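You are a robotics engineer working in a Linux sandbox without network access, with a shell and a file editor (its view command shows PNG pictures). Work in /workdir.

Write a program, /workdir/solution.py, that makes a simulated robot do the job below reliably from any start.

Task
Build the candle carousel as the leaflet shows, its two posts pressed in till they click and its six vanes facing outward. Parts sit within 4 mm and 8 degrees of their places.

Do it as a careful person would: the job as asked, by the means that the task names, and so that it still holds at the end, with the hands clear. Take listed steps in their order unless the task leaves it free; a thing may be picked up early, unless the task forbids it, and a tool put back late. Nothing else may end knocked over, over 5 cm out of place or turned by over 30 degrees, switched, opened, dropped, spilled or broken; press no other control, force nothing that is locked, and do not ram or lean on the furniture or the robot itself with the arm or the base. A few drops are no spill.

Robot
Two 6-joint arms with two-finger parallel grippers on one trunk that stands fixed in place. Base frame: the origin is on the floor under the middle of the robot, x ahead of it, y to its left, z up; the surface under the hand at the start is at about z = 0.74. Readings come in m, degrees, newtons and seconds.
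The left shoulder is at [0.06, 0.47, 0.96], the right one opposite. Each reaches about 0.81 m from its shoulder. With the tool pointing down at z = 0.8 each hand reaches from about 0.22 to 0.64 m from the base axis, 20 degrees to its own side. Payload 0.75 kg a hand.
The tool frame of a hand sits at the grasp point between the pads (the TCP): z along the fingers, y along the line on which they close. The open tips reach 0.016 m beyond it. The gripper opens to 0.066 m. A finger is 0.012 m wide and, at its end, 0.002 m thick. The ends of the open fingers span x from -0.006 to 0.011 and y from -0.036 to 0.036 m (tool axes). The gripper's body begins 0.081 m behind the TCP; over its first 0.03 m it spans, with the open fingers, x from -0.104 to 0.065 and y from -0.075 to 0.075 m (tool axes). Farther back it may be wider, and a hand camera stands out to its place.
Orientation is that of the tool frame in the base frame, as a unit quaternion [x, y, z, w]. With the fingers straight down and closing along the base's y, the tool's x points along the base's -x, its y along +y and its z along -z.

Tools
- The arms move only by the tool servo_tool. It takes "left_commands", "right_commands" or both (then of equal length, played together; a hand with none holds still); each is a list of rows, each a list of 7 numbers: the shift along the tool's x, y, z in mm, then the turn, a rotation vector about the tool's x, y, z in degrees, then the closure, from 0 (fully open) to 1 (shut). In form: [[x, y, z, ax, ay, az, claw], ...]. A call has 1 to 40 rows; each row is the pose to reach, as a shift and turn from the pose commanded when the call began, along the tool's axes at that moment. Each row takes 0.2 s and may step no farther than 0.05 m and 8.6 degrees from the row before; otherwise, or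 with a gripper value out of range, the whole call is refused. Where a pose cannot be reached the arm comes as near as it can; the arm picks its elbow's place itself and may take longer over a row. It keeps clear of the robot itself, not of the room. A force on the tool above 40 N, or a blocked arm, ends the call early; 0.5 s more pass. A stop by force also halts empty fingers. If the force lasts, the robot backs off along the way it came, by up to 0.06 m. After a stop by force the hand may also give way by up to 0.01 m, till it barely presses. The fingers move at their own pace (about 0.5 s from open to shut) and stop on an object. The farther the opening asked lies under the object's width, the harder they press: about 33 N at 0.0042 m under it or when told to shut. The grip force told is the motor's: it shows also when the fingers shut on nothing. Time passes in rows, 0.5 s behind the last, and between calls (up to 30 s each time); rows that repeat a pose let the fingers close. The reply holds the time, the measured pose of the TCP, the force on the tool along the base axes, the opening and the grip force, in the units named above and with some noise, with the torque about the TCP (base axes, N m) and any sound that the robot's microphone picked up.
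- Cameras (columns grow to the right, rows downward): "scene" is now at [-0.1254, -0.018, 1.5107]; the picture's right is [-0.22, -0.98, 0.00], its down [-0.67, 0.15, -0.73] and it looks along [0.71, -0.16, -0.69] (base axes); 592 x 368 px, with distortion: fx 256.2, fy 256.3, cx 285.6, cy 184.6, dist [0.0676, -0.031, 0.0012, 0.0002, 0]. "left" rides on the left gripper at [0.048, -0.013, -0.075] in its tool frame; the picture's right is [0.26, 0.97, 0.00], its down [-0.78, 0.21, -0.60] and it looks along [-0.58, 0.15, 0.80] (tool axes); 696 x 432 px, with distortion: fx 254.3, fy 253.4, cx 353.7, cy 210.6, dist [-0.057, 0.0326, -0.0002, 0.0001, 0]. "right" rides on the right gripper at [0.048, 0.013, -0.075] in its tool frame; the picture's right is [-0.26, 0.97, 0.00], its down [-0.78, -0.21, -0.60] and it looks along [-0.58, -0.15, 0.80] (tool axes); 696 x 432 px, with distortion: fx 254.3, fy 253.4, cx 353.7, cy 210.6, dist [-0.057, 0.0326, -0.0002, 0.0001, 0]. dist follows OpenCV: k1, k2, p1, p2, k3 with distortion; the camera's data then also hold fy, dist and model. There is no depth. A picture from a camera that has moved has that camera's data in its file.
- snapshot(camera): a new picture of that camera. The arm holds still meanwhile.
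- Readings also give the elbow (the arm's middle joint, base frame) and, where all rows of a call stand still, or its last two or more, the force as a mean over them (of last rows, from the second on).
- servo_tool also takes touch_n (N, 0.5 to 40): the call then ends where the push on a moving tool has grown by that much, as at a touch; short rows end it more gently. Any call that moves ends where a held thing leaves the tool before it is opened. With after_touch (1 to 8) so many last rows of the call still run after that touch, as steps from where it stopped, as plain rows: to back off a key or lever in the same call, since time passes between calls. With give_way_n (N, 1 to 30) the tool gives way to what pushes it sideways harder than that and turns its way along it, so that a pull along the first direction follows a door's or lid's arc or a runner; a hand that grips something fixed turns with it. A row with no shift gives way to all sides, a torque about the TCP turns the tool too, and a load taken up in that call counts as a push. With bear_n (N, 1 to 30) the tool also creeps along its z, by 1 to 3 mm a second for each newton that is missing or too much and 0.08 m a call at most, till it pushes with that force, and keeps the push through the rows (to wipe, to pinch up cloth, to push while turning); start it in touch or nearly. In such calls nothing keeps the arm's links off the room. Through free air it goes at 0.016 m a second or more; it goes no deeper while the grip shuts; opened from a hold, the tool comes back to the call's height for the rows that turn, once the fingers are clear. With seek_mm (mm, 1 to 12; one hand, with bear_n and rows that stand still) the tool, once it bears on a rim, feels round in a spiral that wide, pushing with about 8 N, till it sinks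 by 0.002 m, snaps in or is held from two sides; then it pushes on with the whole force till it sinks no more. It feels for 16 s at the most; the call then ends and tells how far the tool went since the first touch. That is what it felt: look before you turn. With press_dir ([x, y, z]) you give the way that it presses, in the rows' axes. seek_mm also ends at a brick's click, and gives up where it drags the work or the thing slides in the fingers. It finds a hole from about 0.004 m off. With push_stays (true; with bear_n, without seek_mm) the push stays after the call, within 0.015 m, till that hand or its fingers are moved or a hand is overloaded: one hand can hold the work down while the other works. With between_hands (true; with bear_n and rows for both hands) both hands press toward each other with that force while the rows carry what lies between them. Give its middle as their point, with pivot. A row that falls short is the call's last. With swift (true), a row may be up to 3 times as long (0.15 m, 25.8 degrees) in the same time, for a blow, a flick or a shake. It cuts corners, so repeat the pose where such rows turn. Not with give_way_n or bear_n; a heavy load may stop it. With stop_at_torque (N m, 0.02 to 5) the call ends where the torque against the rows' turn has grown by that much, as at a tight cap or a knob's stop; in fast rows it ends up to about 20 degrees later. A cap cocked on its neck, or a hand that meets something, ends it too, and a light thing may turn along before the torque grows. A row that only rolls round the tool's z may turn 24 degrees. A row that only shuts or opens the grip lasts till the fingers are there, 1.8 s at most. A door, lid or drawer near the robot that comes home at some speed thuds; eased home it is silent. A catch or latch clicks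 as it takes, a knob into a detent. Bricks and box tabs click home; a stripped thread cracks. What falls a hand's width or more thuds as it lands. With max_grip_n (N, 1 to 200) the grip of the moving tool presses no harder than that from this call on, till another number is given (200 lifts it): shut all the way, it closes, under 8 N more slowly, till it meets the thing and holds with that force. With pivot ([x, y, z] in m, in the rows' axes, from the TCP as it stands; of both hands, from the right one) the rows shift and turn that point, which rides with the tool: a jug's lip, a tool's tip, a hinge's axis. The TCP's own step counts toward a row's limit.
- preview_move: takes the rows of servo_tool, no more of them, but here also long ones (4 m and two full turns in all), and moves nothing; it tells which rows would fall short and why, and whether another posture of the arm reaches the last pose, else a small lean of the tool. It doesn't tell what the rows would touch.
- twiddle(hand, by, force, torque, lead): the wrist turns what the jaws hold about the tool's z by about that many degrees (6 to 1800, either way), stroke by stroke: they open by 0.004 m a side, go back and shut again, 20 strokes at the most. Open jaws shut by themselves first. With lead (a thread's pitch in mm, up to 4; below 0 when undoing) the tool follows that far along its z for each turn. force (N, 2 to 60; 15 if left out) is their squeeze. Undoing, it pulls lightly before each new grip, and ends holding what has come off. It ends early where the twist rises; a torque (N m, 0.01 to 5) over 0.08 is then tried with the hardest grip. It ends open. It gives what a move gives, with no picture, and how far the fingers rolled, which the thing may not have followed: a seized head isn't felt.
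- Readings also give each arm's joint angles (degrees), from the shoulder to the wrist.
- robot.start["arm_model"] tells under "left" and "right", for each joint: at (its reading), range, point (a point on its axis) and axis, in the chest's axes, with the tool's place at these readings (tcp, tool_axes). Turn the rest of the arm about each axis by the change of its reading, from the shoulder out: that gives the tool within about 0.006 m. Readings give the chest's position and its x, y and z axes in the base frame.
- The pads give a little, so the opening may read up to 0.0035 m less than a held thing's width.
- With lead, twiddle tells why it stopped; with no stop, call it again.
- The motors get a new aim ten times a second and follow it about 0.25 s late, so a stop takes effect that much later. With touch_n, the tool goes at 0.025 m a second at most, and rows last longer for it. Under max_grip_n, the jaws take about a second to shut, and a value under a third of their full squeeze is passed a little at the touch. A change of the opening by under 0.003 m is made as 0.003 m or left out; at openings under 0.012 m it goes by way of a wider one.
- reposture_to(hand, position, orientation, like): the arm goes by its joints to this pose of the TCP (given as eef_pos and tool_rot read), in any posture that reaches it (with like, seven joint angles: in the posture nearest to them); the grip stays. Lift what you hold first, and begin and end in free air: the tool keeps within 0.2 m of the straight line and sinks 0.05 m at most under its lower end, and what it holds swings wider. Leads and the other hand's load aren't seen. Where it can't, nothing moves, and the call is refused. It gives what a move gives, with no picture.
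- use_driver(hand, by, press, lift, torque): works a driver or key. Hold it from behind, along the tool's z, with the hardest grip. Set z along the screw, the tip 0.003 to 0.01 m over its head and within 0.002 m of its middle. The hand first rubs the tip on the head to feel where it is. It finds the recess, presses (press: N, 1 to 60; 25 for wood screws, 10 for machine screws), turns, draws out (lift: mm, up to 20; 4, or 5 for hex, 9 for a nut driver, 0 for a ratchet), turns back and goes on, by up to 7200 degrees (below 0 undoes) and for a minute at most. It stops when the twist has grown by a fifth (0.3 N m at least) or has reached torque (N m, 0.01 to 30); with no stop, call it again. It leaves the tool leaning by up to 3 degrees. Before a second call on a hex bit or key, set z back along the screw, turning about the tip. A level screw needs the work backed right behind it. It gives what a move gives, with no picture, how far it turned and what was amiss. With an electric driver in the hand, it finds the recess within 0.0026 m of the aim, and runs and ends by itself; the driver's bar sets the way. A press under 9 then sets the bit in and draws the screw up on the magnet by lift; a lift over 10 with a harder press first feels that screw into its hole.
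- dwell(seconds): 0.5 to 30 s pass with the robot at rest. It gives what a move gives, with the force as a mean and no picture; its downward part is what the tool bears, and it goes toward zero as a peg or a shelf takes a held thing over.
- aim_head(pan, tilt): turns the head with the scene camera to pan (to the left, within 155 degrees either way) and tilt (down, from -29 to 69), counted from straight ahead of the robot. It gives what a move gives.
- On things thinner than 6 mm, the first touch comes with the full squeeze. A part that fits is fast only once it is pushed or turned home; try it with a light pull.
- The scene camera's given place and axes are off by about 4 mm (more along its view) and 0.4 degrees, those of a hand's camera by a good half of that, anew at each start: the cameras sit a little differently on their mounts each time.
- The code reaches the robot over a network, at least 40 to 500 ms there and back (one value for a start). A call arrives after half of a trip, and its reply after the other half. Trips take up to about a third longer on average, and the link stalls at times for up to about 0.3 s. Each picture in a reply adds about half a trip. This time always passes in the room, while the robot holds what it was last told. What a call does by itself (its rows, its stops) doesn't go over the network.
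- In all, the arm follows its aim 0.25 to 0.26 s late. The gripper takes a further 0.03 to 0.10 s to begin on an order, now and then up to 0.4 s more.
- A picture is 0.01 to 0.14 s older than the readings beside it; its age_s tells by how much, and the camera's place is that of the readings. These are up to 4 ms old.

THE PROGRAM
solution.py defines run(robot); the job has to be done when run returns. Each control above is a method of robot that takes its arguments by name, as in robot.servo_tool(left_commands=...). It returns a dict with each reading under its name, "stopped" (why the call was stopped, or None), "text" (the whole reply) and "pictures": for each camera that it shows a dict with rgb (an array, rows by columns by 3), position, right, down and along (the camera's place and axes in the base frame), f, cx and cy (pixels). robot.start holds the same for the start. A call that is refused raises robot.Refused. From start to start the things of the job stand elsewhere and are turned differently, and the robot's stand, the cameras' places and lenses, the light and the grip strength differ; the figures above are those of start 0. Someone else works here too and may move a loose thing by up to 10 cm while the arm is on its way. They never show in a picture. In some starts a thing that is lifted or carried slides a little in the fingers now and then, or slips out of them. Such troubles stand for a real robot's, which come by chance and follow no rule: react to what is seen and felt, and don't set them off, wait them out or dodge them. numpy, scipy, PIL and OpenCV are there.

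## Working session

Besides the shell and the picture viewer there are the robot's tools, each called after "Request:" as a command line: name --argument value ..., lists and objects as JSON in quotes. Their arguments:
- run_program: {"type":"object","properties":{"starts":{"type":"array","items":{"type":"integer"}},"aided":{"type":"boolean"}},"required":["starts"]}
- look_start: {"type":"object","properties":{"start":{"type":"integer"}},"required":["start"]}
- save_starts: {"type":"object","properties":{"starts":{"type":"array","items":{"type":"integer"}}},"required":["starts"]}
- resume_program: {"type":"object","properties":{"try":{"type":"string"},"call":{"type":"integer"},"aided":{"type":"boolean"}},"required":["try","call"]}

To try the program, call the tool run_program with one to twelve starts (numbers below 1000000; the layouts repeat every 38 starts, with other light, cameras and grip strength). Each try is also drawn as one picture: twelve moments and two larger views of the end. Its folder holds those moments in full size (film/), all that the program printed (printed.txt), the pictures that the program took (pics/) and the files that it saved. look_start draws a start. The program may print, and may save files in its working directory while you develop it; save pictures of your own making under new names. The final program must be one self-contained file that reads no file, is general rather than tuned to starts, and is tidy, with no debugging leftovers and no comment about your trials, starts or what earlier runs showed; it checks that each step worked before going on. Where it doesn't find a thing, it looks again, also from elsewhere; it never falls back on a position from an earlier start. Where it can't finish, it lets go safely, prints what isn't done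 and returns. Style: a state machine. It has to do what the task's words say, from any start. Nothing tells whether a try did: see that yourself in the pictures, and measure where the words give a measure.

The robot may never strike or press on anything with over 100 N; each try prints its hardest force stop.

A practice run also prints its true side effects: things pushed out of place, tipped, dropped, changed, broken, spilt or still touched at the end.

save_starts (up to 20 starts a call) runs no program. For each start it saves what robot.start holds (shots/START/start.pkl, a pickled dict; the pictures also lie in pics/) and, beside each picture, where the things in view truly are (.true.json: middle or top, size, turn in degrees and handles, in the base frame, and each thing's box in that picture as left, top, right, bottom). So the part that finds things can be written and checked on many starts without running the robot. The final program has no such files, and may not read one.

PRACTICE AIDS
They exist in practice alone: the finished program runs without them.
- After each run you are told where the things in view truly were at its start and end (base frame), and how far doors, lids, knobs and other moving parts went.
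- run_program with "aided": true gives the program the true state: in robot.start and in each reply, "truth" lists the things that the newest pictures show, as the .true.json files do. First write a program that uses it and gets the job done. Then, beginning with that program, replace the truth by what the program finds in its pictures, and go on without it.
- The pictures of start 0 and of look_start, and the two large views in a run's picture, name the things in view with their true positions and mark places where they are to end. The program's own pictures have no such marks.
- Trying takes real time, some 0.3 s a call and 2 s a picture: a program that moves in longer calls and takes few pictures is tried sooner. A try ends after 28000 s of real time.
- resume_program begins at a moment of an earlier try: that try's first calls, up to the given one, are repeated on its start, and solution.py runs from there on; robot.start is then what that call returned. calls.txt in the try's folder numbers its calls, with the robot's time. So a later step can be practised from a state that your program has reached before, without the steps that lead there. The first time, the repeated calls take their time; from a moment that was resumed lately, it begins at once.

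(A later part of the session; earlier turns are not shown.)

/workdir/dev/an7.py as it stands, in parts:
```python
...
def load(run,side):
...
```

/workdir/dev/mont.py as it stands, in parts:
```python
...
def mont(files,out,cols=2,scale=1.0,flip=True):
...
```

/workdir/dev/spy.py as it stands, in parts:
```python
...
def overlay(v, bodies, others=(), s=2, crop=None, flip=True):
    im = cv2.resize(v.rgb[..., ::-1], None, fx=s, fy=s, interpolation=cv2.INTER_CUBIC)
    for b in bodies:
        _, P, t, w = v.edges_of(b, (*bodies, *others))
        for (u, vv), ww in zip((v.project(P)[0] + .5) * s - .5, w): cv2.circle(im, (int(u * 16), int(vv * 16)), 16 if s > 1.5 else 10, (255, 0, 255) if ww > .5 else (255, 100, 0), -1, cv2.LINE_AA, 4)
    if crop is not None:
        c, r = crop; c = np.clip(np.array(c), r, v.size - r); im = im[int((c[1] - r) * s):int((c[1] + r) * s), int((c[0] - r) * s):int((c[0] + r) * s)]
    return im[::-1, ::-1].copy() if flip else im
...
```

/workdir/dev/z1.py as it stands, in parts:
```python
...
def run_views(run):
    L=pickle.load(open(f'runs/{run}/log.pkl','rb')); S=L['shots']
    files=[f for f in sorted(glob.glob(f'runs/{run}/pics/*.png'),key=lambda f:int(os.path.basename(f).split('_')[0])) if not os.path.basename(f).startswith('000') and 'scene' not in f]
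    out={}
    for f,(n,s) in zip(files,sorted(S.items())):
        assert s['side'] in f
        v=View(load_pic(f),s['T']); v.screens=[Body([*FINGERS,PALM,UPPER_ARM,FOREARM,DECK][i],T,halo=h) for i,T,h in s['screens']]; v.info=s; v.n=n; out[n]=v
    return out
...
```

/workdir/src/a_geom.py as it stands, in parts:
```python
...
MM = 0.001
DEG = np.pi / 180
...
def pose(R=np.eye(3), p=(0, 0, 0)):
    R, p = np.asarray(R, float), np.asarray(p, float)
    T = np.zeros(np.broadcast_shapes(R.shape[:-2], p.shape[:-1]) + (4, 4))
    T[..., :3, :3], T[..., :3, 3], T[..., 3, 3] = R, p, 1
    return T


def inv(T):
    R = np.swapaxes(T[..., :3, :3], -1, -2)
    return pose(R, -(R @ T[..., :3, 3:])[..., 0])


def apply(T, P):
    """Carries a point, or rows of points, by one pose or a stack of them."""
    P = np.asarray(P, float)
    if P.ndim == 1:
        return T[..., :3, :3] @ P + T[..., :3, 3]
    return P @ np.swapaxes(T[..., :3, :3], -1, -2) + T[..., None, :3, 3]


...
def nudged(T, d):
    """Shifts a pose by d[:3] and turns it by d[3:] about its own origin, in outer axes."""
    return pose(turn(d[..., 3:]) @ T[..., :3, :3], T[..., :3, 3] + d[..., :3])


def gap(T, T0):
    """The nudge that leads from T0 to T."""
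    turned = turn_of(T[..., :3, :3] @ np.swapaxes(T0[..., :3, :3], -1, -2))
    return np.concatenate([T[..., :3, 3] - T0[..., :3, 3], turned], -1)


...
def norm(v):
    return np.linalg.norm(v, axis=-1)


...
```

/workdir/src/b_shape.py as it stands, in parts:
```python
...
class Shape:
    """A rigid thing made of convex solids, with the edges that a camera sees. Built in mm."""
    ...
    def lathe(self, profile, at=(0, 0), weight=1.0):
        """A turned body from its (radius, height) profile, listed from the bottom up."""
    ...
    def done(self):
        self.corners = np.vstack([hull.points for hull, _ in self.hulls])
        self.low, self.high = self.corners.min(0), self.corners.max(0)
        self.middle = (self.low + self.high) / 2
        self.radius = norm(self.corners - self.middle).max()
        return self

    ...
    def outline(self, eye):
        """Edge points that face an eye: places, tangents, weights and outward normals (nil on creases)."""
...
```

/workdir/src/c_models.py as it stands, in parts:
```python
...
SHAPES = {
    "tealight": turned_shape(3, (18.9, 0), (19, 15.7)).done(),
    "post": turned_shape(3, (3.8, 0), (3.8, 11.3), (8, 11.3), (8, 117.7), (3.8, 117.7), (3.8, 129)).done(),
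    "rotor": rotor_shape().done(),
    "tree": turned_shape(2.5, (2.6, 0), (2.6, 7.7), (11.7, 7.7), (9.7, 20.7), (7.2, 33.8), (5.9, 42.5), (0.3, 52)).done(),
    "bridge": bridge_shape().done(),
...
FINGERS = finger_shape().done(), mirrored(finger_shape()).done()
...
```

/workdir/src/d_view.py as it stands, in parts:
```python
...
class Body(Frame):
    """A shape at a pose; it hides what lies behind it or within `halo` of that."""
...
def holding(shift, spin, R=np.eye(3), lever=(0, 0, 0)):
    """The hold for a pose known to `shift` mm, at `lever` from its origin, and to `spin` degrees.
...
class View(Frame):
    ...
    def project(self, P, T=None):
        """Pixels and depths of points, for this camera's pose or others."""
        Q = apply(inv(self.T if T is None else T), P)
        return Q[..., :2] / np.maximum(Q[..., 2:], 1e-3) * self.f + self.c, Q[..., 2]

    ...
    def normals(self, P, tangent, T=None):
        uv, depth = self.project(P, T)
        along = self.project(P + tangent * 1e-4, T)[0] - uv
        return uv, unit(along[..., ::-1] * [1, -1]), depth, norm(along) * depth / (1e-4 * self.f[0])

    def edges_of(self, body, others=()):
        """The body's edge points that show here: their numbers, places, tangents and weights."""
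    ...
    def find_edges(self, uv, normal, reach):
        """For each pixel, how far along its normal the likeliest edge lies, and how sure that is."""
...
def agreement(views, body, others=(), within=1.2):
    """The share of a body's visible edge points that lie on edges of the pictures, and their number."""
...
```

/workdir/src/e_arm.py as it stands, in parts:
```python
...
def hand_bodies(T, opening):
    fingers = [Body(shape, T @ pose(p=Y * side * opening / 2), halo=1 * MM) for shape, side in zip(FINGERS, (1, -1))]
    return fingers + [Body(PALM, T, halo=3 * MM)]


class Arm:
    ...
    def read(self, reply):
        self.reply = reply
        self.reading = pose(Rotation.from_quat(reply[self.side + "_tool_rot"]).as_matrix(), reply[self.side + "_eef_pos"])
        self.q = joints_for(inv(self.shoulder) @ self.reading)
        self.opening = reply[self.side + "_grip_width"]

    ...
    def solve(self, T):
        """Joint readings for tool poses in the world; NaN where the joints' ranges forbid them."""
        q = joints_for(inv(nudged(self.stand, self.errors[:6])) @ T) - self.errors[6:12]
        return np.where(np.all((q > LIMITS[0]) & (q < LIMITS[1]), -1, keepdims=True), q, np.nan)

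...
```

```bash
cd /workdir; cat dev/spy.py dev/x.py dev/e6.py dev/e7.py dev/lib2.py dev/z1.py dev/z2.py dev/build.py dev/mont.py dev/plot.py
```

```text
import pickle, time, os, traceback, copy
np.set_printoptions(precision=2, suppress=True, linewidth=200)
U = np.array([MM] * 3 + [DEG] * 3)
class Spy:
    """dev: logs every call"""
    def __init__(s, robot):
        s.r, s.start, s.n, s.log, s.Refused, s.t, s.truth = robot, robot.start, 0, [], robot.Refused, 0, robot.start.get('truth')
    def __getattr__(s, name):
        if name.startswith('__'): raise AttributeError(name)
        def call(**kw):
            out = getattr(s.r, name)(**kw); s.n += 1; s.t = out.get('time_s', s.t)
            if out.get('truth'): s.truth = out['truth']
            s.log.append((s.n, name, kw, {k: v for k, v in out.items() if k not in ('pictures',)}))
            extra = [l for l in out['text'].split('\n') if l and l.split(':')[0].replace('left_', '').replace('right_', '') not in
                     ('time_s', 'eef_pos', 'tool_rot', 'contact_force', 'wrist_torque', 'grip_width', 'grasp_force', 'joint angles', 'elbow', 'mean force', 'chest position', 'chest axes', 'head pan, tilt') and 'allow a turn' not in l and not l.startswith('stops so far')]
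            if extra and name != 'snapshot': print(f'   [{s.n}] {name}:', ' | '.join(extra)[:400])
            return out
        return call
def overlay(v, bodies, others=(), s=2, crop=None, flip=True):
    im = cv2.resize(v.rgb[..., ::-1], None, fx=s, fy=s, interpolation=cv2.INTER_CUBIC)
    for b in bodies:
        _, P, t, w = v.edges_of(b, (*bodies, *others))
        for (u, vv), ww in zip((v.project(P)[0] + .5) * s - .5, w): cv2.circle(im, (int(u * 16), int(vv * 16)), 16 if s > 1.5 else 10, (255, 0, 255) if ww > .5 else (255, 100, 0), -1, cv2.LINE_AA, 4)
    if crop is not None:
        c, r = crop; c = np.clip(np.array(c), r, v.size - r); im = im[int((c[1] - r) * s):int((c[1] + r) * s), int((c[0] - r) * s):int((c[0] + r) * s)]
    return im[::-1, ::-1].copy() if flip else im
SHOTS = {}
_shoot = Workshop.shoot
def shoot(self, arm):
    v = _shoot(self, arm); v.n = self.robot.n
    SHOTS[v.n] = dict(side=arm.side, T=v.T.copy(), q=arm.q.copy(), tool=arm.tool(), opening=arm.opening, parts=[(p.kind, p.T.copy()) for p in self.parts],
                      screens=[([*FINGERS, PALM, UPPER_ARM, FOREARM, DECK].index(b.shape), b.T.copy(), b.halo) for b in v.screens])
    return v
Workshop.shoot = shoot
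def named():
    out = {id(v): k for k, v in globals().items() if isinstance(v, (Shape, type)) and not k.startswith('_')}
    out.update({id(v): f'SHAPES[{k!r}]' for k, v in SHAPES.items()}); out.update({id(v): f'FINGERS[{k}]' for k, v in enumerate(FINGERS)})
    return out
def dump(shop):
    names = named()
    class Pk(pickle.Pickler):
        def persistent_id(s, o):
            if o is shop.robot: return 'ROBOT'
            if isinstance(o, View): return 'None'
            if isinstance(o, dict) and 'pictures' in o: return repr({k: v for k, v in o.items() if k not in ('pictures', 'truth')}).replace('array', 'np.array')
            return names.get(id(o))
    with open(f'state_{shop.robot.n:04d}.pkl', 'wb') as f: Pk(f).dump(shop)
    print(f'state {shop.robot.n} t={shop.robot.t}')
def restore(robot, run, n):
    class Up(pickle.Unpickler):
        def persistent_load(s, name): return robot if name == 'ROBOT' else eval(name, globals())
    robot.n = n
    return Up(open(f'/workdir/runs/{run}/state_{n:04d}.pkl', 'rb')).load()
def finish(robot):
    pickle.dump(dict(calls=robot.log, shots=SHOTS), open('log.pkl', 'wb'))
NAME = {'red tealight': 'tealight', 'carousel rotor': 'rotor', 'little tree': 'tree', 'bridge bar': 'bridge', 'vane hub': 'hub', 'carousel vane': 'vane', 'carousel post': 'post'}
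def truth_parts(shop, truth):
    """upright parts from the truth"""
    by = [t for t in truth if t['name'] == 'bridge bar'][0]['centre']; o = np.array([by[0] - .11, by[1] + .225, .749])
    for t in truth:
        k = NAME[t['name']]
        if t['tilt'] > 3: continue
        p = np.array(t['centre']) - o; p[2] = t['foot_top_z'][0] - .749
        if k == 'vane': p[0] -= .031
        shop.parts.append(Part(k, pose(turn(Z, (t['yaw'] + (90 if k == 'bridge' else 0)) * DEG), p)))
        if k == 'post': shop.parts.append(Part(k, pose(p=p - Y * .05)))
def setup(robot):
    robot = Spy(robot); shop = Workshop(robot)
    for arm in shop.arms: arm.follow([arm.rest])
    robot.aim_head(pan=0, tilt=52); truth = robot.truth; shop.find_kit()
    for arm in shop.arms: shop.survey(arm)
    shop.unknown = []; truth_parts(shop, truth)
    dump(shop); return robot, shop
def refit(part, views, shop, hold, reaches=(6, 4, 3, 2, 2)):
    part.prior, part.hold = part.T.copy(), hold
    fit(views, [part], shop.things(shop.room, part), reaches); part.hold = None
    print(f'  fit {part.kind} n={[v.n for v in views]} moved', gap(part.T, part.prior) / U, 'sd', np.sqrt(np.diag(part.spread)) / U, 'agree %.2f %d' % agreement(views, part, shop.things(shop.room)))
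def inhand(arm, views, shop):
    p = arm.held; shop.carry(); T = arm.tool()
    p.prior, p.hold = p.T.copy(), holding((2, .6, 2), (2, 5, 2), T[:3, :3], apply(T, TIP - Z * .004) - p.T[:3, 3])
    others = shop.things(shop.room, p); fit(views, [p], others, (8, 6, 4, 3, 2, 2)); p.hold = None
    g = inv(T) @ p.T; tip = apply(inv(p.grasp), TIP)
    print(f'  inhand {p.kind} n={[v.n for v in views]} slid', (apply(g, tip) - TIP) / MM, turn_of(g[:3, :3] @ p.grasp[:3, :3].T) / DEG, 'sd', np.sqrt(np.diag(p.spread)) / U, 'agree %.2f %d' % agreement(views, p, others), 'open', arm.opening)
    p.grasp = g
def pick(shop, arm, part, seats, rise=.03, force=200, only=None):
    g = GRASPS[part.kind]; sym = SYMMETRY[part.kind]; shop.park(shop.other(arm)); obs = shop.things(part)
    a = reaching(arm, part.shape, part.T @ sym, g, Z * rise, obs)
    b = reaching(arm, part.shape, np.concatenate([s @ sym for s in seats]), g, Z * rise, obs).min(1) if seats else 0
    c = a + (g.cost + b + np.where(g.firm | (not seats), 0, np.inf) + (0 if only is None else np.where(only(g), 0, np.inf)))[:, None]; i, k = np.unravel_index(np.argmin(c), c.shape)
    G = sym[k] @ g.T[i]; print('pick', part.kind, arm.side, 'cost', c[i, k], 'tip', apply(g.T[i], TIP) / MM, 'z', g.T[i][:3, 2], 'x', g.T[i][:3, 0])
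    if not np.isfinite(c[i, k]): raise Trouble('no grasp')
    shop.travel(arm, arm.solve(backed(part.T @ G))); arm.grip(g.width[i] + PLAY + .008)
    v = shop.shoot(arm); refit(part, [v], shop, holding((2, 2, .5), (1, 1, 5)))
    G = nudged(part.T, np.r_[0, 0, 0, 0, 0, 0]) @ G
    arm.grip(g.width[i] + PLAY); arm.line(backed(G, .012)); arm.line(G, .15); pass
    arm.grip(0, force)
    part.grasp = inv(arm.tool()) @ part.T; arm.held = part
    T = shifted(arm.tool(), Z * rise); arm.line(T, .15)
    inhand(arm, [shop.shoot(arm)], shop)
def marks(part, n=60):
    P = part.shape.skin; return apply(part.T, P[::len(P) // n])
def show(shop, arm, tilts=(0,)):
    part = arm.held; o = shop.other(arm); sg = np.sign(SHOULDERS[arm.side][1])
    for tilt in tilts:
        R = euler('ZXZ', *np.meshgrid(np.arange(0, 360, 30) * DEG * (tilt != 0), [tilt * DEG], np.arange(0, 360, 30) * DEG)).reshape(-1, 3, 3)
        T = pose(R, np.array([-.11, sg * .0, .23]) - R @ part.shape.middle); q = arm.solve(T @ inv(part.grasp)); c = strain(q) + (3 * sg * R[:, 1, 2] * -1 if tilt else 0)
        c[arm_room(arm, np.nan_to_num(q), arm.opening, shop.things(part), .03, part) < .025] = np.inf
        if not np.isfinite(c.min()): continue
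        shop.park(o); shop.travel(arm, q[np.argmin(c)]); shop.carry(); V = [shop.shoot(arm)]
        low = apply(part.T, part.shape.skin[part.shape.skin[:, 2] < .035][::20])
        for el in ((-10, 0, 10), (20, 40), (-10, 10, 30, 50), (0, 30, 60)):
            qv = shop.vantage(o, low, (.07, .1), el, [v.T[:3, 3] for v in V], [part], [part])
            if qv is not None: shop.travel(o, qv); V.append(shop.shoot(o))
        inhand(arm, V, shop)
    shop.park(o)
def place(shop, arm, seat, depth, spin=True, observer=True, target=None, offset=0, extra=.003):
    """seat: function giving the pose; depth: how far above the seat the peg is free"""
    part = arm.held; sym = SYMMETRY[part.kind]; o = shop.other(arm); shop.park(o)
    g = Grasp(inv(part.grasp)[None], np.array([arm.opening]), 0, 0); c = reaching(arm, Shape0, seat() @ sym, g, Z * (depth + .01), shop.things(part))[0]; k = np.argmin(c); print('place', part.kind, 'cost', c[k])
    goal = lambda h: shifted(seat() @ sym[k], Z * h + offset) @ inv(part.grasp)
    shop.travel(arm, arm.solve(goal(depth + .025))); arm.line(goal(depth + .008)); shop.carry(); V = [shop.shoot(arm)]
    if observer:
        P = np.vstack([apply(part.T, part.shape.skin[part.shape.skin[:, 2] < .015][::10]), apply(seat(), Z * depth + TURNS[:, :3, 0] * .005) + Z * .001])
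        qv = shop.vantage(o, P, (.08, .12, .18, .25), (15, 30, 45), [V[0].T[:3, 3]], [part], [part])
        if qv is not None: shop.travel(o, qv); V.append(shop.shoot(o))
    inhand(arm, V, shop)
    if target is not None: refit(target, V, shop, holding(1, (2, 2, 8)))
    def off(): shop.carry(); return gap(part.T, seat() @ sym[k]) / U
    for attempt in range(4):
        arm.line(goal(depth + .004), .1); print('  above', off())
        arm.line(goal(depth + .0015), .1, boldness=.85); print('  above', off())
        arm.line(goal(depth - .004), .04, touching=True); e = off(); print('  enter', e, arm.reply[arm.side + '_contact_force'])
        if e[2] < depth / MM - 1.8: break
        shop.shoot(arm); arm.line(goal(depth + .008), .1)
    if depth > .005: arm.line(goal(-extra), .08, touching=True); print('  down', off(), arm.reply[arm.side + '_contact_force'])
    shop.shoot(arm)
    return off
def release(shop, arm):
    part = arm.held; shop.carry(); arm.held = None; T = arm.tool(); arm.grip(arm.opening + PLAY + .002); print('  sprang', gap(arm.tool(), T) / U)
    arm.line(backed(T)); V = [shop.shoot(arm)]; o = shop.other(arm)
    if np.abs(o.q - o.rest).max() > .2: V.append(shop.shoot(o))
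    refit(part, V, shop, holding(3, 4)); print('  rests at', gap(part.T, np.eye(4))[:3] / MM, part.T[:3, 2] / DEG); dump(shop)
Shape0 = Shape(1); Shape0.solid(corners(900, 901, 900, 901, 900, 901)); Shape0.done()
def P(x, y, z, a=0): return pose(turn(Z, a * DEG), np.array([x, y, z]) * MM)
def press(shop, arm, off, forces=(5, 10, 15, 20, 25, 30)):
    q = arm.q.copy(); J = jacobian(q); base = q + lead(q, arm.slack)
    for f in forces:
        arm.send(np.linspace(arm.aim, base + J[:3].T @ (-Z * f) / STIFFNESS, 4)[1:].tolist() + [base + J[:3].T @ (-Z * f) / STIFFNESS] * 2)
        print('  press', f, off(), 'F', arm.reply[arm.side + '_contact_force'], arm.reply.get(arm.side + '_mean force'), 'dq', (arm.q - q) / DEG)
        if arm.reply['stopped']: break
    shop.shoot(arm); arm.send(np.linspace(arm.aim, arm.q + lead(arm.q, 0), 4)[1:]); arm.slack *= 0; print('  eased', off())
def shows(robot, shop, jobs):
    L, R = shop.arms; of = lambda k: [p for p in shop.parts if p.kind == k]
    for a, kind, at, tilts in jobs:
        arm = shop.arms[a]
        try:
            p = of(kind)[0]; home = p.T.copy(); pick(shop, arm, p, [], .035 if kind == 'rotor' else .03); show(shop, arm, tilts)
            T = np.array([pose(s[:3, :3], (at[0] * MM, at[1] * MM, .03)) @ inv(p.grasp) for s in TURNS]); q = arm.solve(T); c = strain(q)
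            if np.isfinite(c.min()): shop.travel(arm, q[np.argmin(c)])
        except Trouble as e: print('trouble', e)
        arm.grip(.066); shop.parts.remove(p); arm.held = None; arm.line(backed(arm.tool())); shop.park(arm)
def run(robot):
    try:
        robot, shop = setup(robot)
        shows(robot, shop, ((0, 'tree', (-130, 120), (0, 70)), (0, 'hub', (-100, 220), (0, 80)), (1, 'bridge', (50, -120), (80,))) if shop.base.T[1, 3] > 0 else
              ((1, 'vane', (-20, -50), (0, 80)), (0, 'post', (-150, 150), (60,)), (0, 'rotor', (0, 0), (50,))))
    except Exception: traceback.print_exc(file=__import__('sys').stdout)
    finish(robot)
def run(robot):
    try:
        robot = Spy(robot); shop = Workshop(robot)
        for arm in shop.arms: arm.follow([arm.rest])
        robot.aim_head(pan=0, tilt=52); ok = shop.find_kit()
        for arm in shop.arms: shop.survey(arm)
        print(ok, [(len(a.sightings), round(a.vagueness() / MM, 2)) for a in shop.arms]); dump(shop)
    except Exception: traceback.print_exc(file=__import__('sys').stdout)
    finish(robot)
import sys,pickle,json,time,os,glob
sys.path.insert(0,'/workdir/dev')
for f in sorted(glob.glob('/workdir/src/[a-y]_*.py')): exec(compile(open(f).read(),f,'exec'))
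from mont import mont
np.set_printoptions(precision=2,suppress=True,linewidth=200)
U=np.array([MM]*3+[DEG]*3)
def overlay(v,bodies,others=(),s=2,crop=None,flip=True):
    im=cv2.resize(v.rgb[...,::-1],None,fx=s,fy=s,interpolation=cv2.INTER_CUBIC)
    for b in bodies:
        _,P,t,w=v.edges_of(b,(*bodies,*others))
        for (u,vv),ww in zip((v.project(P)[0]+.5)*s-.5,w): cv2.circle(im,(int(u*16),int(vv*16)),16 if s>1.5 else 10,(255,0,255) if ww>.5 else (255,100,0),-1,cv2.LINE_AA,4)
    if crop is not None:
        c,r=crop; c=np.clip(np.array(c),r,v.size-r); im=im[int((c[1]-r)*s):int((c[1]+r)*s),int((c[0]-r)*s):int((c[0]+r)*s)]
    return im[::-1,::-1].copy() if flip else im
exec(open('dev/lib2.py').read())
def load_pic(f):
    j=json.load(open(f.replace('.png','.json'))); j['rgb']=cv2.imread(f)[...,::-1].copy(); return j
def run_views(run):
    L=pickle.load(open(f'runs/{run}/log.pkl','rb')); S=L['shots']
    files=[f for f in sorted(glob.glob(f'runs/{run}/pics/*.png'),key=lambda f:int(os.path.basename(f).split('_')[0])) if not os.path.basename(f).startswith('000') and 'scene' not in f]
    out={}
    for f,(n,s) in zip(files,sorted(S.items())):
        assert s['side'] in f
        v=View(load_pic(f),s['T']); v.screens=[Body([*FINGERS,PALM,UPPER_ARM,FOREARM,DECK][i],T,halo=h) for i,T,h in s['screens']]; v.info=s; v.n=n; out[n]=v
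    return out
if __name__=='__main__':
    V=run_views('012_start36'); ims=[]
    for n,kind,z in [(79,'post',.008),(83,'post',.008),(83,'post',.12),(186,'rotor',.008),(188,'rotor',.008),(190,'rotor',.008)]:
        v=V[n]; T=max([T for k,T in v.info['parts'] if k==kind],key=lambda T:T[2,3]); c=v.project(apply(T,Z*z))[0]
        c=np.clip(c,50,v.size-50).astype(int); ims.append(cv2.resize(v.rgb[c[1]-50:c[1]+50,c[0]-50:c[0]+50,::-1],None,fx=4.6,fy=4.6,interpolation=cv2.INTER_CUBIC)[::-1,::-1])
    mont(ims,'pics/m.png',3)
__name__='z'; exec(open('dev/z1.py').read())
def crops(run,items,r=50,s=3.4,dots=False):
    V=run_views(run); ims=[]
    for n,kind,p in items:
        v=V[n]; T=min([T for k,T in v.info['parts'] if k==kind],key=lambda T:-T[2,3] if T[2,3]>.04 else norm(T[:3,3]-v.info['tool'][:3,3])); c=v.project(apply(T,np.array(p)*MM))[0]
        im=overlay(v,[Body(SHAPES[kind],T)] if dots else [],s=s,crop=(c,r)); cv2.putText(im,str(n),(3,12),0,.5,(255,0,255)); ims.append(im)
    return ims
if len(sys.argv)>1:
    mont(eval(sys.argv[1]),'pics/m.png',int(sys.argv[2]))
import sys,glob
s=''.join(open(f).read().rstrip('\n')+'\n\n\n' for f in sorted(glob.glob('/workdir/src/[a-z]_*.py'))).rstrip('\n')+'\n'
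for a in sys.argv[1:]: s+='\n\n'+open(f'/workdir/dev/{a}.py').read()
open('/workdir/solution.py','w').write(s); compile(s,'s','exec'); print(len(s.splitlines()),'lines')
import sys,cv2,numpy as np
def mont(files,out,cols=2,scale=1.0,flip=True):
    ims=[]
    for f in files:
        a=cv2.imread(f) if isinstance(f,str) else f
        if flip and isinstance(f,str) and ('left' in f or 'right' in f): a=a[::-1,::-1].copy()
        a=cv2.resize(a,None,fx=scale,fy=scale,interpolation=cv2.INTER_CUBIC if scale>1 else cv2.INTER_AREA)
        if isinstance(f,str): cv2.putText(a,f.split('/')[-1],(4,14),0,0.5,(255,0,255),1)
        ims.append(a)
    h=max(a.shape[0] for a in ims); w=max(a.shape[1] for a in ims)
    rows=(len(ims)+cols-1)//cols
    M=np.zeros((rows*h,cols*w,3),np.uint8)
    for i,a in enumerate(ims): M[(i//cols)*h:(i//cols)*h+a.shape[0],(i%cols)*w:(i%cols)*w+a.shape[1]]=a
    cv2.imwrite(out,M)
if __name__=='__main__':
    mont(sys.argv[4:],sys.argv[1],int(sys.argv[2]),float(sys.argv[3]))
import numpy as np,cv2
def panel(series,w=1400,h=200,title='',xr=None,yr=None):
    im=np.full((h,w,3),255,np.uint8)
    xs=np.concatenate([np.asarray(s[0],float) for s in series]); ys=np.concatenate([np.asarray(s[1],float) for s in series])
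    x0,x1=xr or (np.nanmin(xs),np.nanmax(xs)); y0,y1=yr or (np.nanmin(ys),np.nanmax(ys))
    f=lambda x,y:(int(40+(x-x0)/(x1-x0+1e-9)*(w-50)),int(h-15-(y-y0)/(y1-y0+1e-9)*(h-30)))
    for y in np.linspace(y0,y1,5): cv2.line(im,f(x0,y),f(x1,y),(225,)*3); cv2.putText(im,f'{y:.2f}',(0,f(x0,y)[1]+3),0,.33,(0,0,0))
    for x in np.linspace(x0,x1,7): cv2.putText(im,f'{x:.1f}',(f(x,y0)[0]-12,h-3),0,.33,(0,0,0))
    for s in series:
        P=[f(x,y) for x,y in zip(s[0],s[1]) if np.isfinite(x+y)]
        if len(s)>3: cv2.polylines(im,[np.array(P)],False,s[2],1,cv2.LINE_AA)
        else:
            for p in P: cv2.circle(im,p,2,s[2],-1,cv2.LINE_AA)
    cv2.putText(im,title,(50,12),0,.45,(0,0,0)); return im
```

View /workdir/start0/pics/000_scene.png

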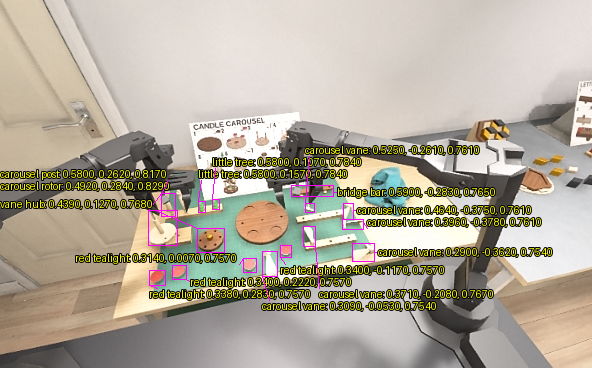

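```bash
cd /workdir; export OMP_NUM_THREADS=1; cat dev/ba.py | head -80; python -c "
__name__='z'
exec(open('dev/z1.py').read())
for run in ['018_start36','018_start11','016_start11']:
    V=run_views(run); print(run,[(n,v.info['side'][0]) for n,v in V.items() if n>40])
"; python dev/z2.py "crops('018_start36',[(n,'tree',(0,0,26)) for n in (51,53,55,57,63,65,67,69)],r=70,s=2.5,dots=True)" 4
```

```text
exec(open('dev/lib.py').read())
NAME={'red tealight':'tealight','carousel rotor':'rotor','little tree':'tree','bridge bar':'bridge','vane hub':'hub','carousel vane':'vane','carousel post':'post'}
def truth_things(st):
    seen={}
    for c in ['scene','left','right']:
        for x in json.load(open(f'shots/{st}/pics/000_{c}.true.json'))['things']: seen[(x['name'],tuple(x['centre']))]=x
    return list(seen.values())
def scene(st,K,S):
    B=[Body(S['kit'],K)]; B[0].kind='kit'
    for x in truth_things(st):
        k=NAME[x['name']]; c=np.array(x['centre'])
        if x['tilt']>3: continue
        h={'tealight':16,'rotor':160,'tree':52,'bridge':9,'hub':38,'post':129,'vane':36}[k]*MM
        p=c-Z*h/2; yaw=(x['yaw']+(90 if k=='bridge' else 0))*DEG
        if k=='vane': p=p-X*.031
        if k in('tealight','rotor','hub','vane'): p[2]=.749
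        if k=='bridge': p[2]=.761
        if k=='rotor': yaw=x['yaw']*DEG
        hold=holding([.4,.4,.1 if k in('tealight','rotor','hub','vane') else .4],[2,2,2] if k=='vane' else [.1,.1,1.])
        b=Body(S[k],pose(turn(Z,yaw),p),hold); b.kind=k; B.append(b)
        if k=='post': b=Body(S[k],pose(p=p-Y*.05),holding([.4,2,.4],.1)); b.kind=k; B.append(b)
    return B
def ba(V,BB,free_keys,reach,noise=2.):
    """V: views with .st ; BB: dict st->bodies"""
    S={k:f(G) for k,f in MK.items()}
    for B in BB.values():
        for b in B: b.shape=S[b.kind]
    keys=list(free_keys); dS={k:[] for k in MK}
    import inspect
    for i,key in enumerate(keys):
        g=dict(G); g[key]+=1e-4
        for k in MK:
            if KEYS[k] and key in KEYS[k]: dS[k].append((i,MK[k](g)))
    fr=[f for f in list(V)+[b for B in BB.values() for b in B] if f.hold is not None]
    n=len(keys); sl={id(f):np.arange(n+6*i,n+6*i+6) for i,f in enumerate(fr)}; N=n+6*len(fr)
    H=np.zeros((N,N)); g=np.zeros(N); H[range(n),range(n)]=1/3.**2
    for f in fr:
        s=sl[id(f)]; H[np.ix_(s,s)]=f.hold.T@f.hold; g[s]=f.hold.T@f.hold@gap(f.prior,f.T)
    for v in V:
        for b in BB[v.st]:
            idx,P,t,w=v.edges_of(b,BB[v.st])
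            if len(P)<3: continue
            uv,nn=v.normals(P,t)[:2]; off,sure=v.find_edges(uv,nn,reach); w=w*sure/(1+(off/(.3*reach))**2)/noise**2
            pull=v.pull(P,nn); eye=apply(inv(b.T),v.T[:3,3]); P0=b.shape.outline(eye)[0]
            cols=[];J=[]
            for i,s2 in dS[b.kind]:
                P1=s2.outline(eye)[0]
                if P1.shape==P0.shape: cols.append(i); J.append(np.sum((P1-P0)[idx]@b.T[:3,:3].T*pull,1)/1e-4)
            for f,sg in((v,-1),(b,1)):
                if f.hold is not None: cols+=list(sl[id(f)]); J+=list((sg*np.c_[pull,np.cross(P-f.T[:3,3],pull)]).T)
            J=np.array(J); H[np.ix_(cols,cols)]+=(J*w)@J.T; g[cols]+=J@(w*off)
    d=np.linalg.solve(H,g)
    for i,key in enumerate(keys): G[key]+=d[i]
    for f in fr: f.T=nudged(f.T,d[sl[id(f)]])
    sd=np.sqrt(np.diag(np.linalg.inv(H)))[:n]
    return dict(zip(keys,sd))
class Spy(dict):
    def __getitem__(s,k): s.used.add(k); return dict.__getitem__(s,k)
KEYS={}
for k,f in MK.items():
    sp=Spy(G); sp.used=set(); f(sp); KEYS[k]=sp.used
def load(sel=None):
    out=pickle.load(open('dev/views.pkl','rb')); S={k:f(G) for k,f in MK.items()}; V=[];BB={}
    for l in out:
        if l['st'] not in BB: BB[l['st']]=scene(l['st'],l['K'],S)
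        v=View(l['pic'],hold=holding(6,4)); v.free&=~dark_mask(v); v.T=l['T']; v.st=l['st']; v.l=l; V.append(v)
    if os.path.exists('dev/bodies.pkl'):
        for st,Ts in pickle.load(open('dev/bodies.pkl','rb')).items():
            for b,T in zip(BB[st],Ts): b.T=T
    return V,BB
def save(V,BB):
    for v in V: v.l['T']=v.T
    pickle.dump([v.l for v in V],open('dev/views.pkl','wb')); json.dump(G,open('dev/G.json','w'))
    pickle.dump({st:[b.T for b in B] for st,B in BB.items()},open('dev/bodies.pkl','wb'))
018_start36 [(41, 'l'), (47, 'l'), (49, 'l'), (51, 'r'), (53, 'r'), (55, 'r'), (58, 'r'), (61, 'l'), (63, 'r'), (65, 'r'), (67, 'r'), (69, 'r'), (77, 'l'), (83, 'l'), (85, 'l'), (87, 'r'), (89, 'r'), (91, 'r'), (93, 'r'), (101, 'r'), (107, 'r'), (109, 'r'), (111, 'l'), (113, 'l'), (115, 'l'), (117, 'l')]
018_start11 [(41, 'r'), (47, 'r'), (49, 'r'), (51, 'l'), (53, 'l'), (55, 'l'), (57, 'l'), (64, 'l'), (70, 'l'), (72, 'l'), (74, 'r'), (76, 'r'), (78, 'r'), (80, 'r'), (88, 'l'), (94, 'l'), (96, 'l'), (98, 'r'), (100, 'r'), (102, 'r'), (104, 'r')]
016_start11 [(41, 'l'), (47, 'l'), (49, 'l'), (51, 'r'), (53, 'r'), (55, 'r'), (60, 'r'), (66, 'r'), (68, 'r'), (70, 'l'), (72, 'l'), (74, 'l'), (76, 'l')]Traceback (most recent call last):
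  File "/workdir/dev/z2.py", line 9, in <module>
    mont(eval(sys.argv[1]),'pics/m.png',int(sys.argv[2]))
         ~~~~^^^^^^^^^^^^^
  File "<string>", line 1, in <module>
  File "/workdir/dev/z2.py", line 5, in crops
    v=V[n]; T=min([T for k,T in v.info['parts'] if k==kind],key=lambda T:-T[2,3] if T[2,3]>.04 else norm(T[:3,3]-v.info['tool'][:3,3])); c=v.project(apply(T,np.array(p)*MM))[0]
      ~^^^
KeyError: 57
```

```bash
cd /workdir; export OMP_NUM_THREADS=1; python dev/z2.py "crops('018_start36',[(n,'tree',(0,0,26)) for n in (51,53,55,58,63,65,67,69)],r=70,s=2.7,dots=False)" 4
```

```text
(no output)
```

View /workdir/pics/m.png

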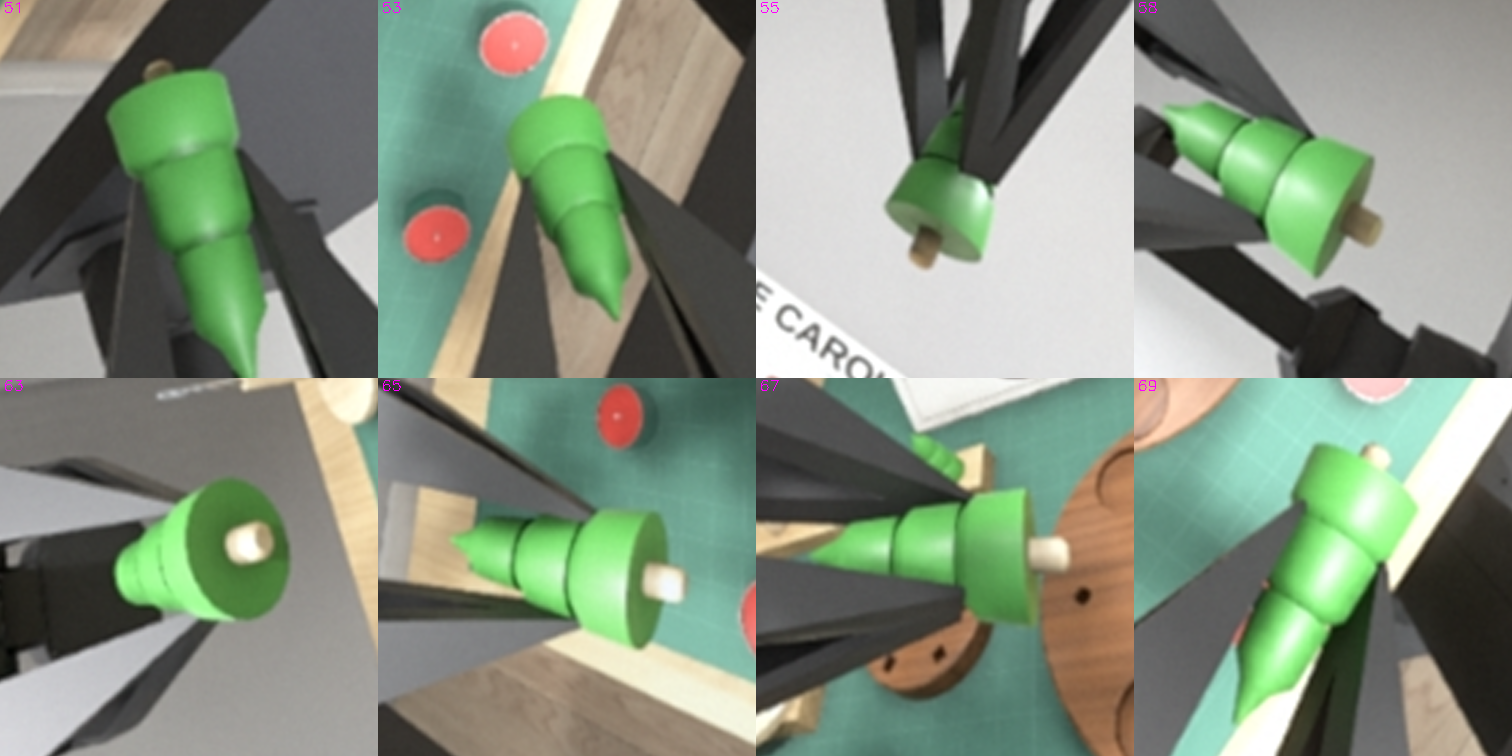

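```bash
cd /workdir; export OMP_NUM_THREADS=1; cat > dev/sf.py <<'EOF'
__name__='z'; exec(open('dev/z1.py').read())
def held_pose(v,kind): return max([T for k,T in v.info['parts'] if k==kind],key=lambda T:T[2,3])
def shapefit(make,G,groups,keys=None,reaches=(6,4,3,3,2,2,2,2),vhold=(.5,.15),noise=1.5,prior=2.):
    """groups: list of (views, T)"""
    keys=keys or list(G); G0=dict(G); B=[Body(make(G),T,holding(3,4)) for _,T in groups]
    for V,_ in groups:
        for v in V: v.prior=v.T.copy(); v.hold=holding(*vhold)
    fr=[v for V,_ in groups for v in V]+B; n=len(keys); sl={id(f):np.arange(n+6*i,n+6*i+6) for i,f in enumerate(fr)}; N=n+6*len(fr)
    for it,reach in enumerate((8,6,4)+tuple(reaches)):
        S=make(G); dS=[make({**G,k:G[k]+1e-3}) for k in keys]
        H=np.zeros((N,N)); g=np.zeros(N); H[range(n),range(n)]=1/prior**2 if it>2 else 1e6; g[:n]=[(G0[k]-G[k])/prior**2 for k in keys]
        for f in fr:
            s=sl[id(f)]; H[np.ix_(s,s)]=f.hold.T@f.hold; g[s]=f.hold.T@f.hold@gap(f.prior,f.T)
        for (V,_),b in zip(groups,B):
            b.shape=S
            for v in V:
                idx,P,t,w=v.edges_of(b)
                if len(P)<3: continue
                uv,nn=v.normals(P,t)[:2]; off,sure=v.find_edges(uv,nn,reach); w=w*sure/(1+(off/(.3*reach))**2)/noise**2
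                pull=v.pull(P,nn); eye=apply(inv(b.T),v.T[:3,3]); P0=S.outline(eye)[0]; cols=[];J=[]
                for i,s2 in enumerate(dS):
                    P1=s2.outline(eye)[0]
                    if P1.shape==P0.shape: cols.append(i); J.append(np.sum((P1-P0)[idx]@b.T[:3,:3].T*pull,1)/1e-3)
                for f,sg in((v,-1),(b,1)): cols+=list(sl[id(f)]); J+=list((sg*np.c_[pull,np.cross(P-f.T[:3,3],pull)]).T)
                J=np.array(J); H[np.ix_(cols,cols)]+=(J*w)@J.T; g[cols]+=J@(w*off)
        d=np.linalg.solve(H,g)
        for i,k in enumerate(keys): G[k]+=d[i]
        for f in fr: f.T=nudged(f.T,d[sl[id(f)]])
    sd=np.sqrt(np.diag(np.linalg.inv(H)))[:n]
    print(' '.join(f'{k}={G[k]:.2f}±{s:.2f}' for k,s in zip(keys,sd)))
    for (V,_),b in zip(groups,B): b.shape=make(G); print([ '%d:%.2f'%(v.n,agreement([v],b)[0]) for v in V])
    return B
def showfit(groups,B,p,r=70,s=2.7,cols=4,only=None):
    ims=[]
    for (V,_),b in zip(groups,B):
        for v in V:
            if only and v.n not in only: continue
            im=overlay(v,[b],s=s,crop=(v.project(apply(b.T,np.array(p)*MM))[0],r)); cv2.putText(im,str(v.n),(3,12),0,.5,(255,0,255)); ims.append(im)
    mont(ims,'pics/m.png',cols)
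EOF
cat > dev/sf1.py <<'EOF'
exec(open('dev/sf.py').read())
V=run_views('018_start36')
G=dict(rp=2.6,z0=7.7,r0=12,r1=10.6,z1=19.5,r2=9.3,r3=8.2,z2=32,r4=6.8,r5=5.3,z3=43.5,z4=52,d=1.5)
def make(g):
    s=Shape(1.5); s.lathe([(0,0),(g['rp'],0),(g['rp'],g['z0']),(g['r0'],g['z0']),(g['r1'],g['z1']),(g['r2'],g['z1']+g['d']),(g['r3'],g['z2']),(g['r4'],g['z2']+g['d']),(g['r5'],g['z3']),(.4,g['z4']),(0,g['z4'])]); return s.done()
groups=[([V[n] for n in ns],held_pose(V[ns[-1]],'tree')) for ns in ((49,51,53,55,58),(61,63,65,67,69))]
B=shapefit(make,G,groups); showfit(groups,B,(0,0,26),only=(51,53,55,58,63,65,67,69))
EOF
python dev/sf1.py
```

```text
rp=2.85±0.15 z0=6.64±0.24 r0=11.83±0.10 r1=10.52±0.23 z1=19.26±0.34 r2=9.83±0.56 r3=7.66±0.19 z2=31.25±0.35 r4=6.91±0.26 r5=5.86±0.22 z3=41.71±0.59 z4=50.77±0.33 d=1.15±1.39
['49:0.89', '51:0.78', '53:0.71', '55:0.16', '58:0.26']
['61:0.86', '63:0.95', '65:0.88', '67:0.83', '69:0.90']
```

View /workdir/pics/m.png

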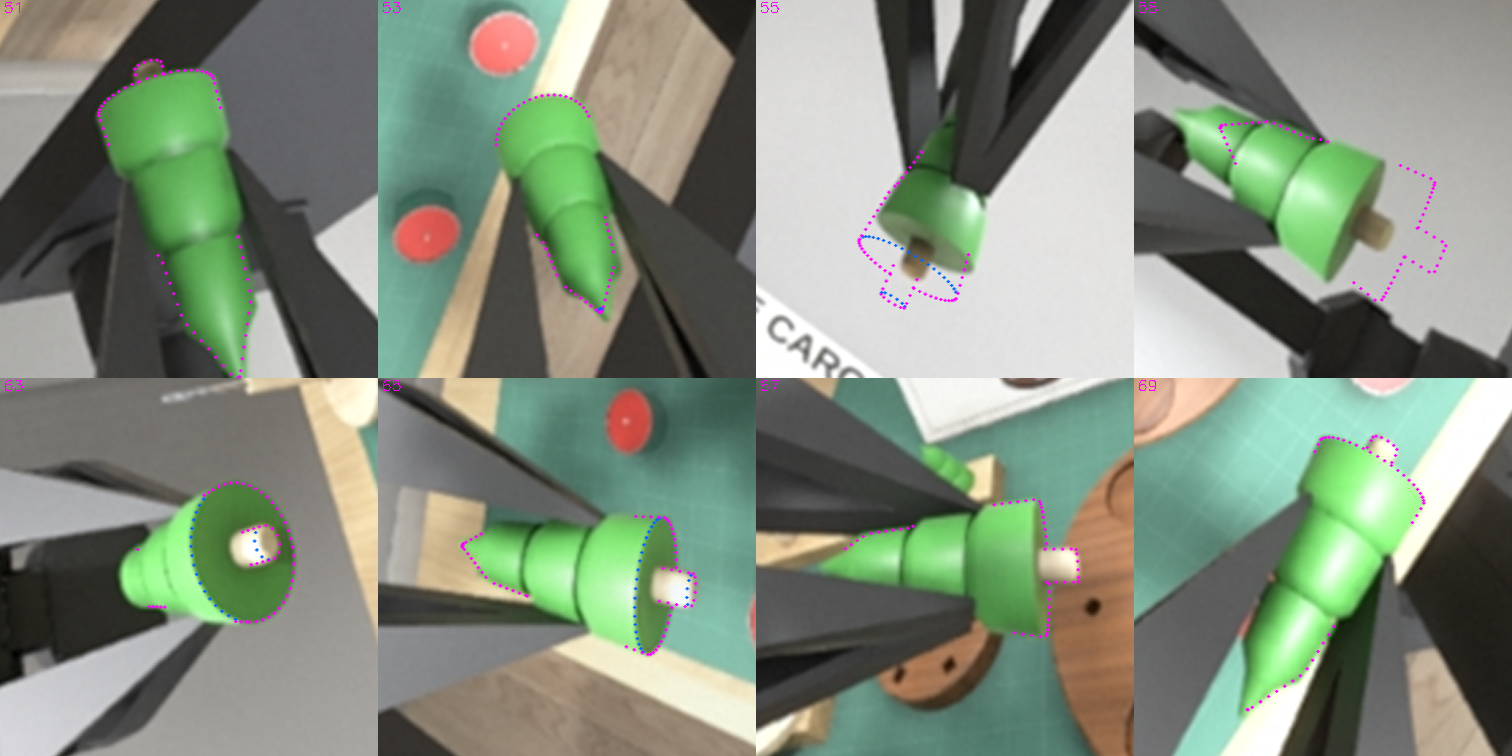

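```bash
cd /workdir; export OMP_NUM_THREADS=1; python -c "
__name__='z'
exec(open('dev/z1.py').read())
L=pickle.load(open('runs/018_start36/log.pkl','rb'))
for n,name,kw,o in L['calls']:
    if 47<n<70 and name!='snapshot': print(n,list(kw)[0][:5],len(list(kw.values())[0]),o['left_eef_pos'],o['right_joint angles'],o['stopped'], L['shots'].get(n+1,{}).get('q',np.zeros(1))/DEG)
"
```

```text
48 left_ 21 [0.3689, -0.0622, 0.9916] [14.8, -25.7, 0.0, 100.7, 0.0, 84.7, -0.6] None [-60.37  42.35  40.28   1.57  76.18  -1.61]
50 right 21 [0.3686, -0.0626, 0.9971] [20.5, 37.5, 0.0, 85.3, 79.8, 93.2, 56.2] None [20.59 37.52 85.13 79.79 93.26 56.48]
52 right 9 [0.3681, -0.063, 0.9987] [23.3, 26.0, 0.0, 73.7, 52.5, 89.9, 78.4] None [23.35 26.   73.64 52.42 89.9  78.47]
54 right 40 [0.3674, -0.0633, 1.0022] [86.4, 36.1, 0.0, 103.0, -96.0, 96.9, 93.5] None [ 86.35  36.1  103.03 -96.11  96.78  93.56]
56 right 40 [0.3673, -0.0633, 1.0047] [28.2, 7.1, 0.0, 87.3, 55.6, 119.2, -28.9] None [0.]
57 right 16 [0.3672, -0.0632, 1.0053] [20.4, 41.4, 0.0, 80.3, 88.0, 99.0, -77.3] None [ 20.45  41.48  80.11  87.97  99.02 -77.11]
59 right 20 [0.3668, -0.0634, 1.0062] [15.4, -24.6, 0.0, 99.4, -0.3, 85.1, 0.3] None [0.]
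60 left_ 34 [0.3675, -0.0531, 0.9824] [15.4, -24.8, 0.0, 99.7, -0.4, 85.0, 0.3] None [ -49.85   27.74   80.57  -53.     40.08 -107.09]
62 right 17 [0.3677, -0.0525, 0.9832] [20.0, 23.6, 0.0, 105.8, 91.6, 77.1, -38.2] None [ 20.04  23.7  105.92  91.62  77.06 -38.2 ]
64 right 10 [0.3676, -0.0521, 0.9837] [27.3, 28.6, 0.0, 69.9, 52.7, 87.3, -7.9] None [27.35 28.68 69.65 52.64 87.5  -7.83]
66 right 10 [0.3681, -0.0514, 0.9841] [44.8, 0.5, 0.0, 102.4, 17.8, 40.3, 21.1] None [ 44.83   0.51 102.4   17.87  40.28  20.99]
68 right 16 [0.3685, -0.0512, 0.9857] [34.3, 37.5, 0.0, 45.3, 32.9, 105.1, 80.3] None [ 34.28  37.44  45.27  32.88 105.13  80.38]
```

```bash
cd /workdir; export OMP_NUM_THREADS=1
cat >> dev/sf.py <<'EOF'
def group(run,V,ns,kind):
    """views of a held part, corrected for the holder's creep"""
    L=pickle.load(open(f'runs/{run}/log.pkl','rb')); side=V[ns[0]].info['side']
    def rd(n):
        o=[o for m,name,kw,o in L['calls'] if m<n and name!='snapshot'][-1]
        return pose(Rotation.from_quat(o[side+'_tool_rot']).as_matrix(),o[side+'_eef_pos'])
    tool=V[ns[0]].info['tool']
    for n in ns[1:]: V[n].T=tool@inv(rd(n))@rd(ns[0])@inv(tool)@V[n].T
    for n in ns[1:]:
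        V[n].screens=[b for b in V[n].screens if norm(b.T[:3,3]-tool[:3,3])>.05]+hand_bodies(tool,V[ns[0]].info['opening'])
        V[n].screens=[b for b in V[n].screens if b.shape not in FINGERS or norm(b.T[:3,3]-tool[:3,3])<.05]
    return [V[n] for n in ns],held_pose(V[ns[0]],kind)
EOF
sed -i "s/^groups=.*/groups=[group('018_start36',V,ns,'tree') for ns in ((49,51,53,55,58),(61,63,65,67,69))]/" dev/sf1.py; python dev/sf1.py
cat > dev/sf2.py <<'EOF'
exec(open('dev/sf.py').read())
V=run_views('018_start11'); W=run_views('016_start11')
groups=[group('018_start11',V,(49,51,53,55,57),'vane'),group('016_start11',W,(68,70,72,74,76),'vane')]
B=[Body(SHAPES['vane'],T) for _,T in groups]
ims=[]
for (Vs,_),b in zip(groups,B):
    for v in Vs[1:]:
        im=overlay(v,[],s=1.9,crop=(v.project(apply(b.T,np.array([25,0,22])*MM))[0],100)); cv2.putText(im,str(v.n),(3,12),0,.5,(255,0,255)); ims.append(im)
mont(ims,'pics/m.png',4)
EOF
python dev/sf2.py
```

```text
rp=2.85±0.12 z0=6.47±0.20 r0=11.79±0.08 r1=10.68±0.14 z1=18.80±0.27 r2=9.86±0.42 r3=7.97±0.15 z2=31.07±0.29 r4=7.04±0.22 r5=6.02±0.20 z3=41.48±0.55 z4=51.44±0.26 d=1.09±1.22
['49:0.81', '51:0.84', '53:0.86', '55:0.86', '58:0.90']
['61:0.79', '63:0.85', '65:0.87', '67:0.79', '69:0.90']
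```

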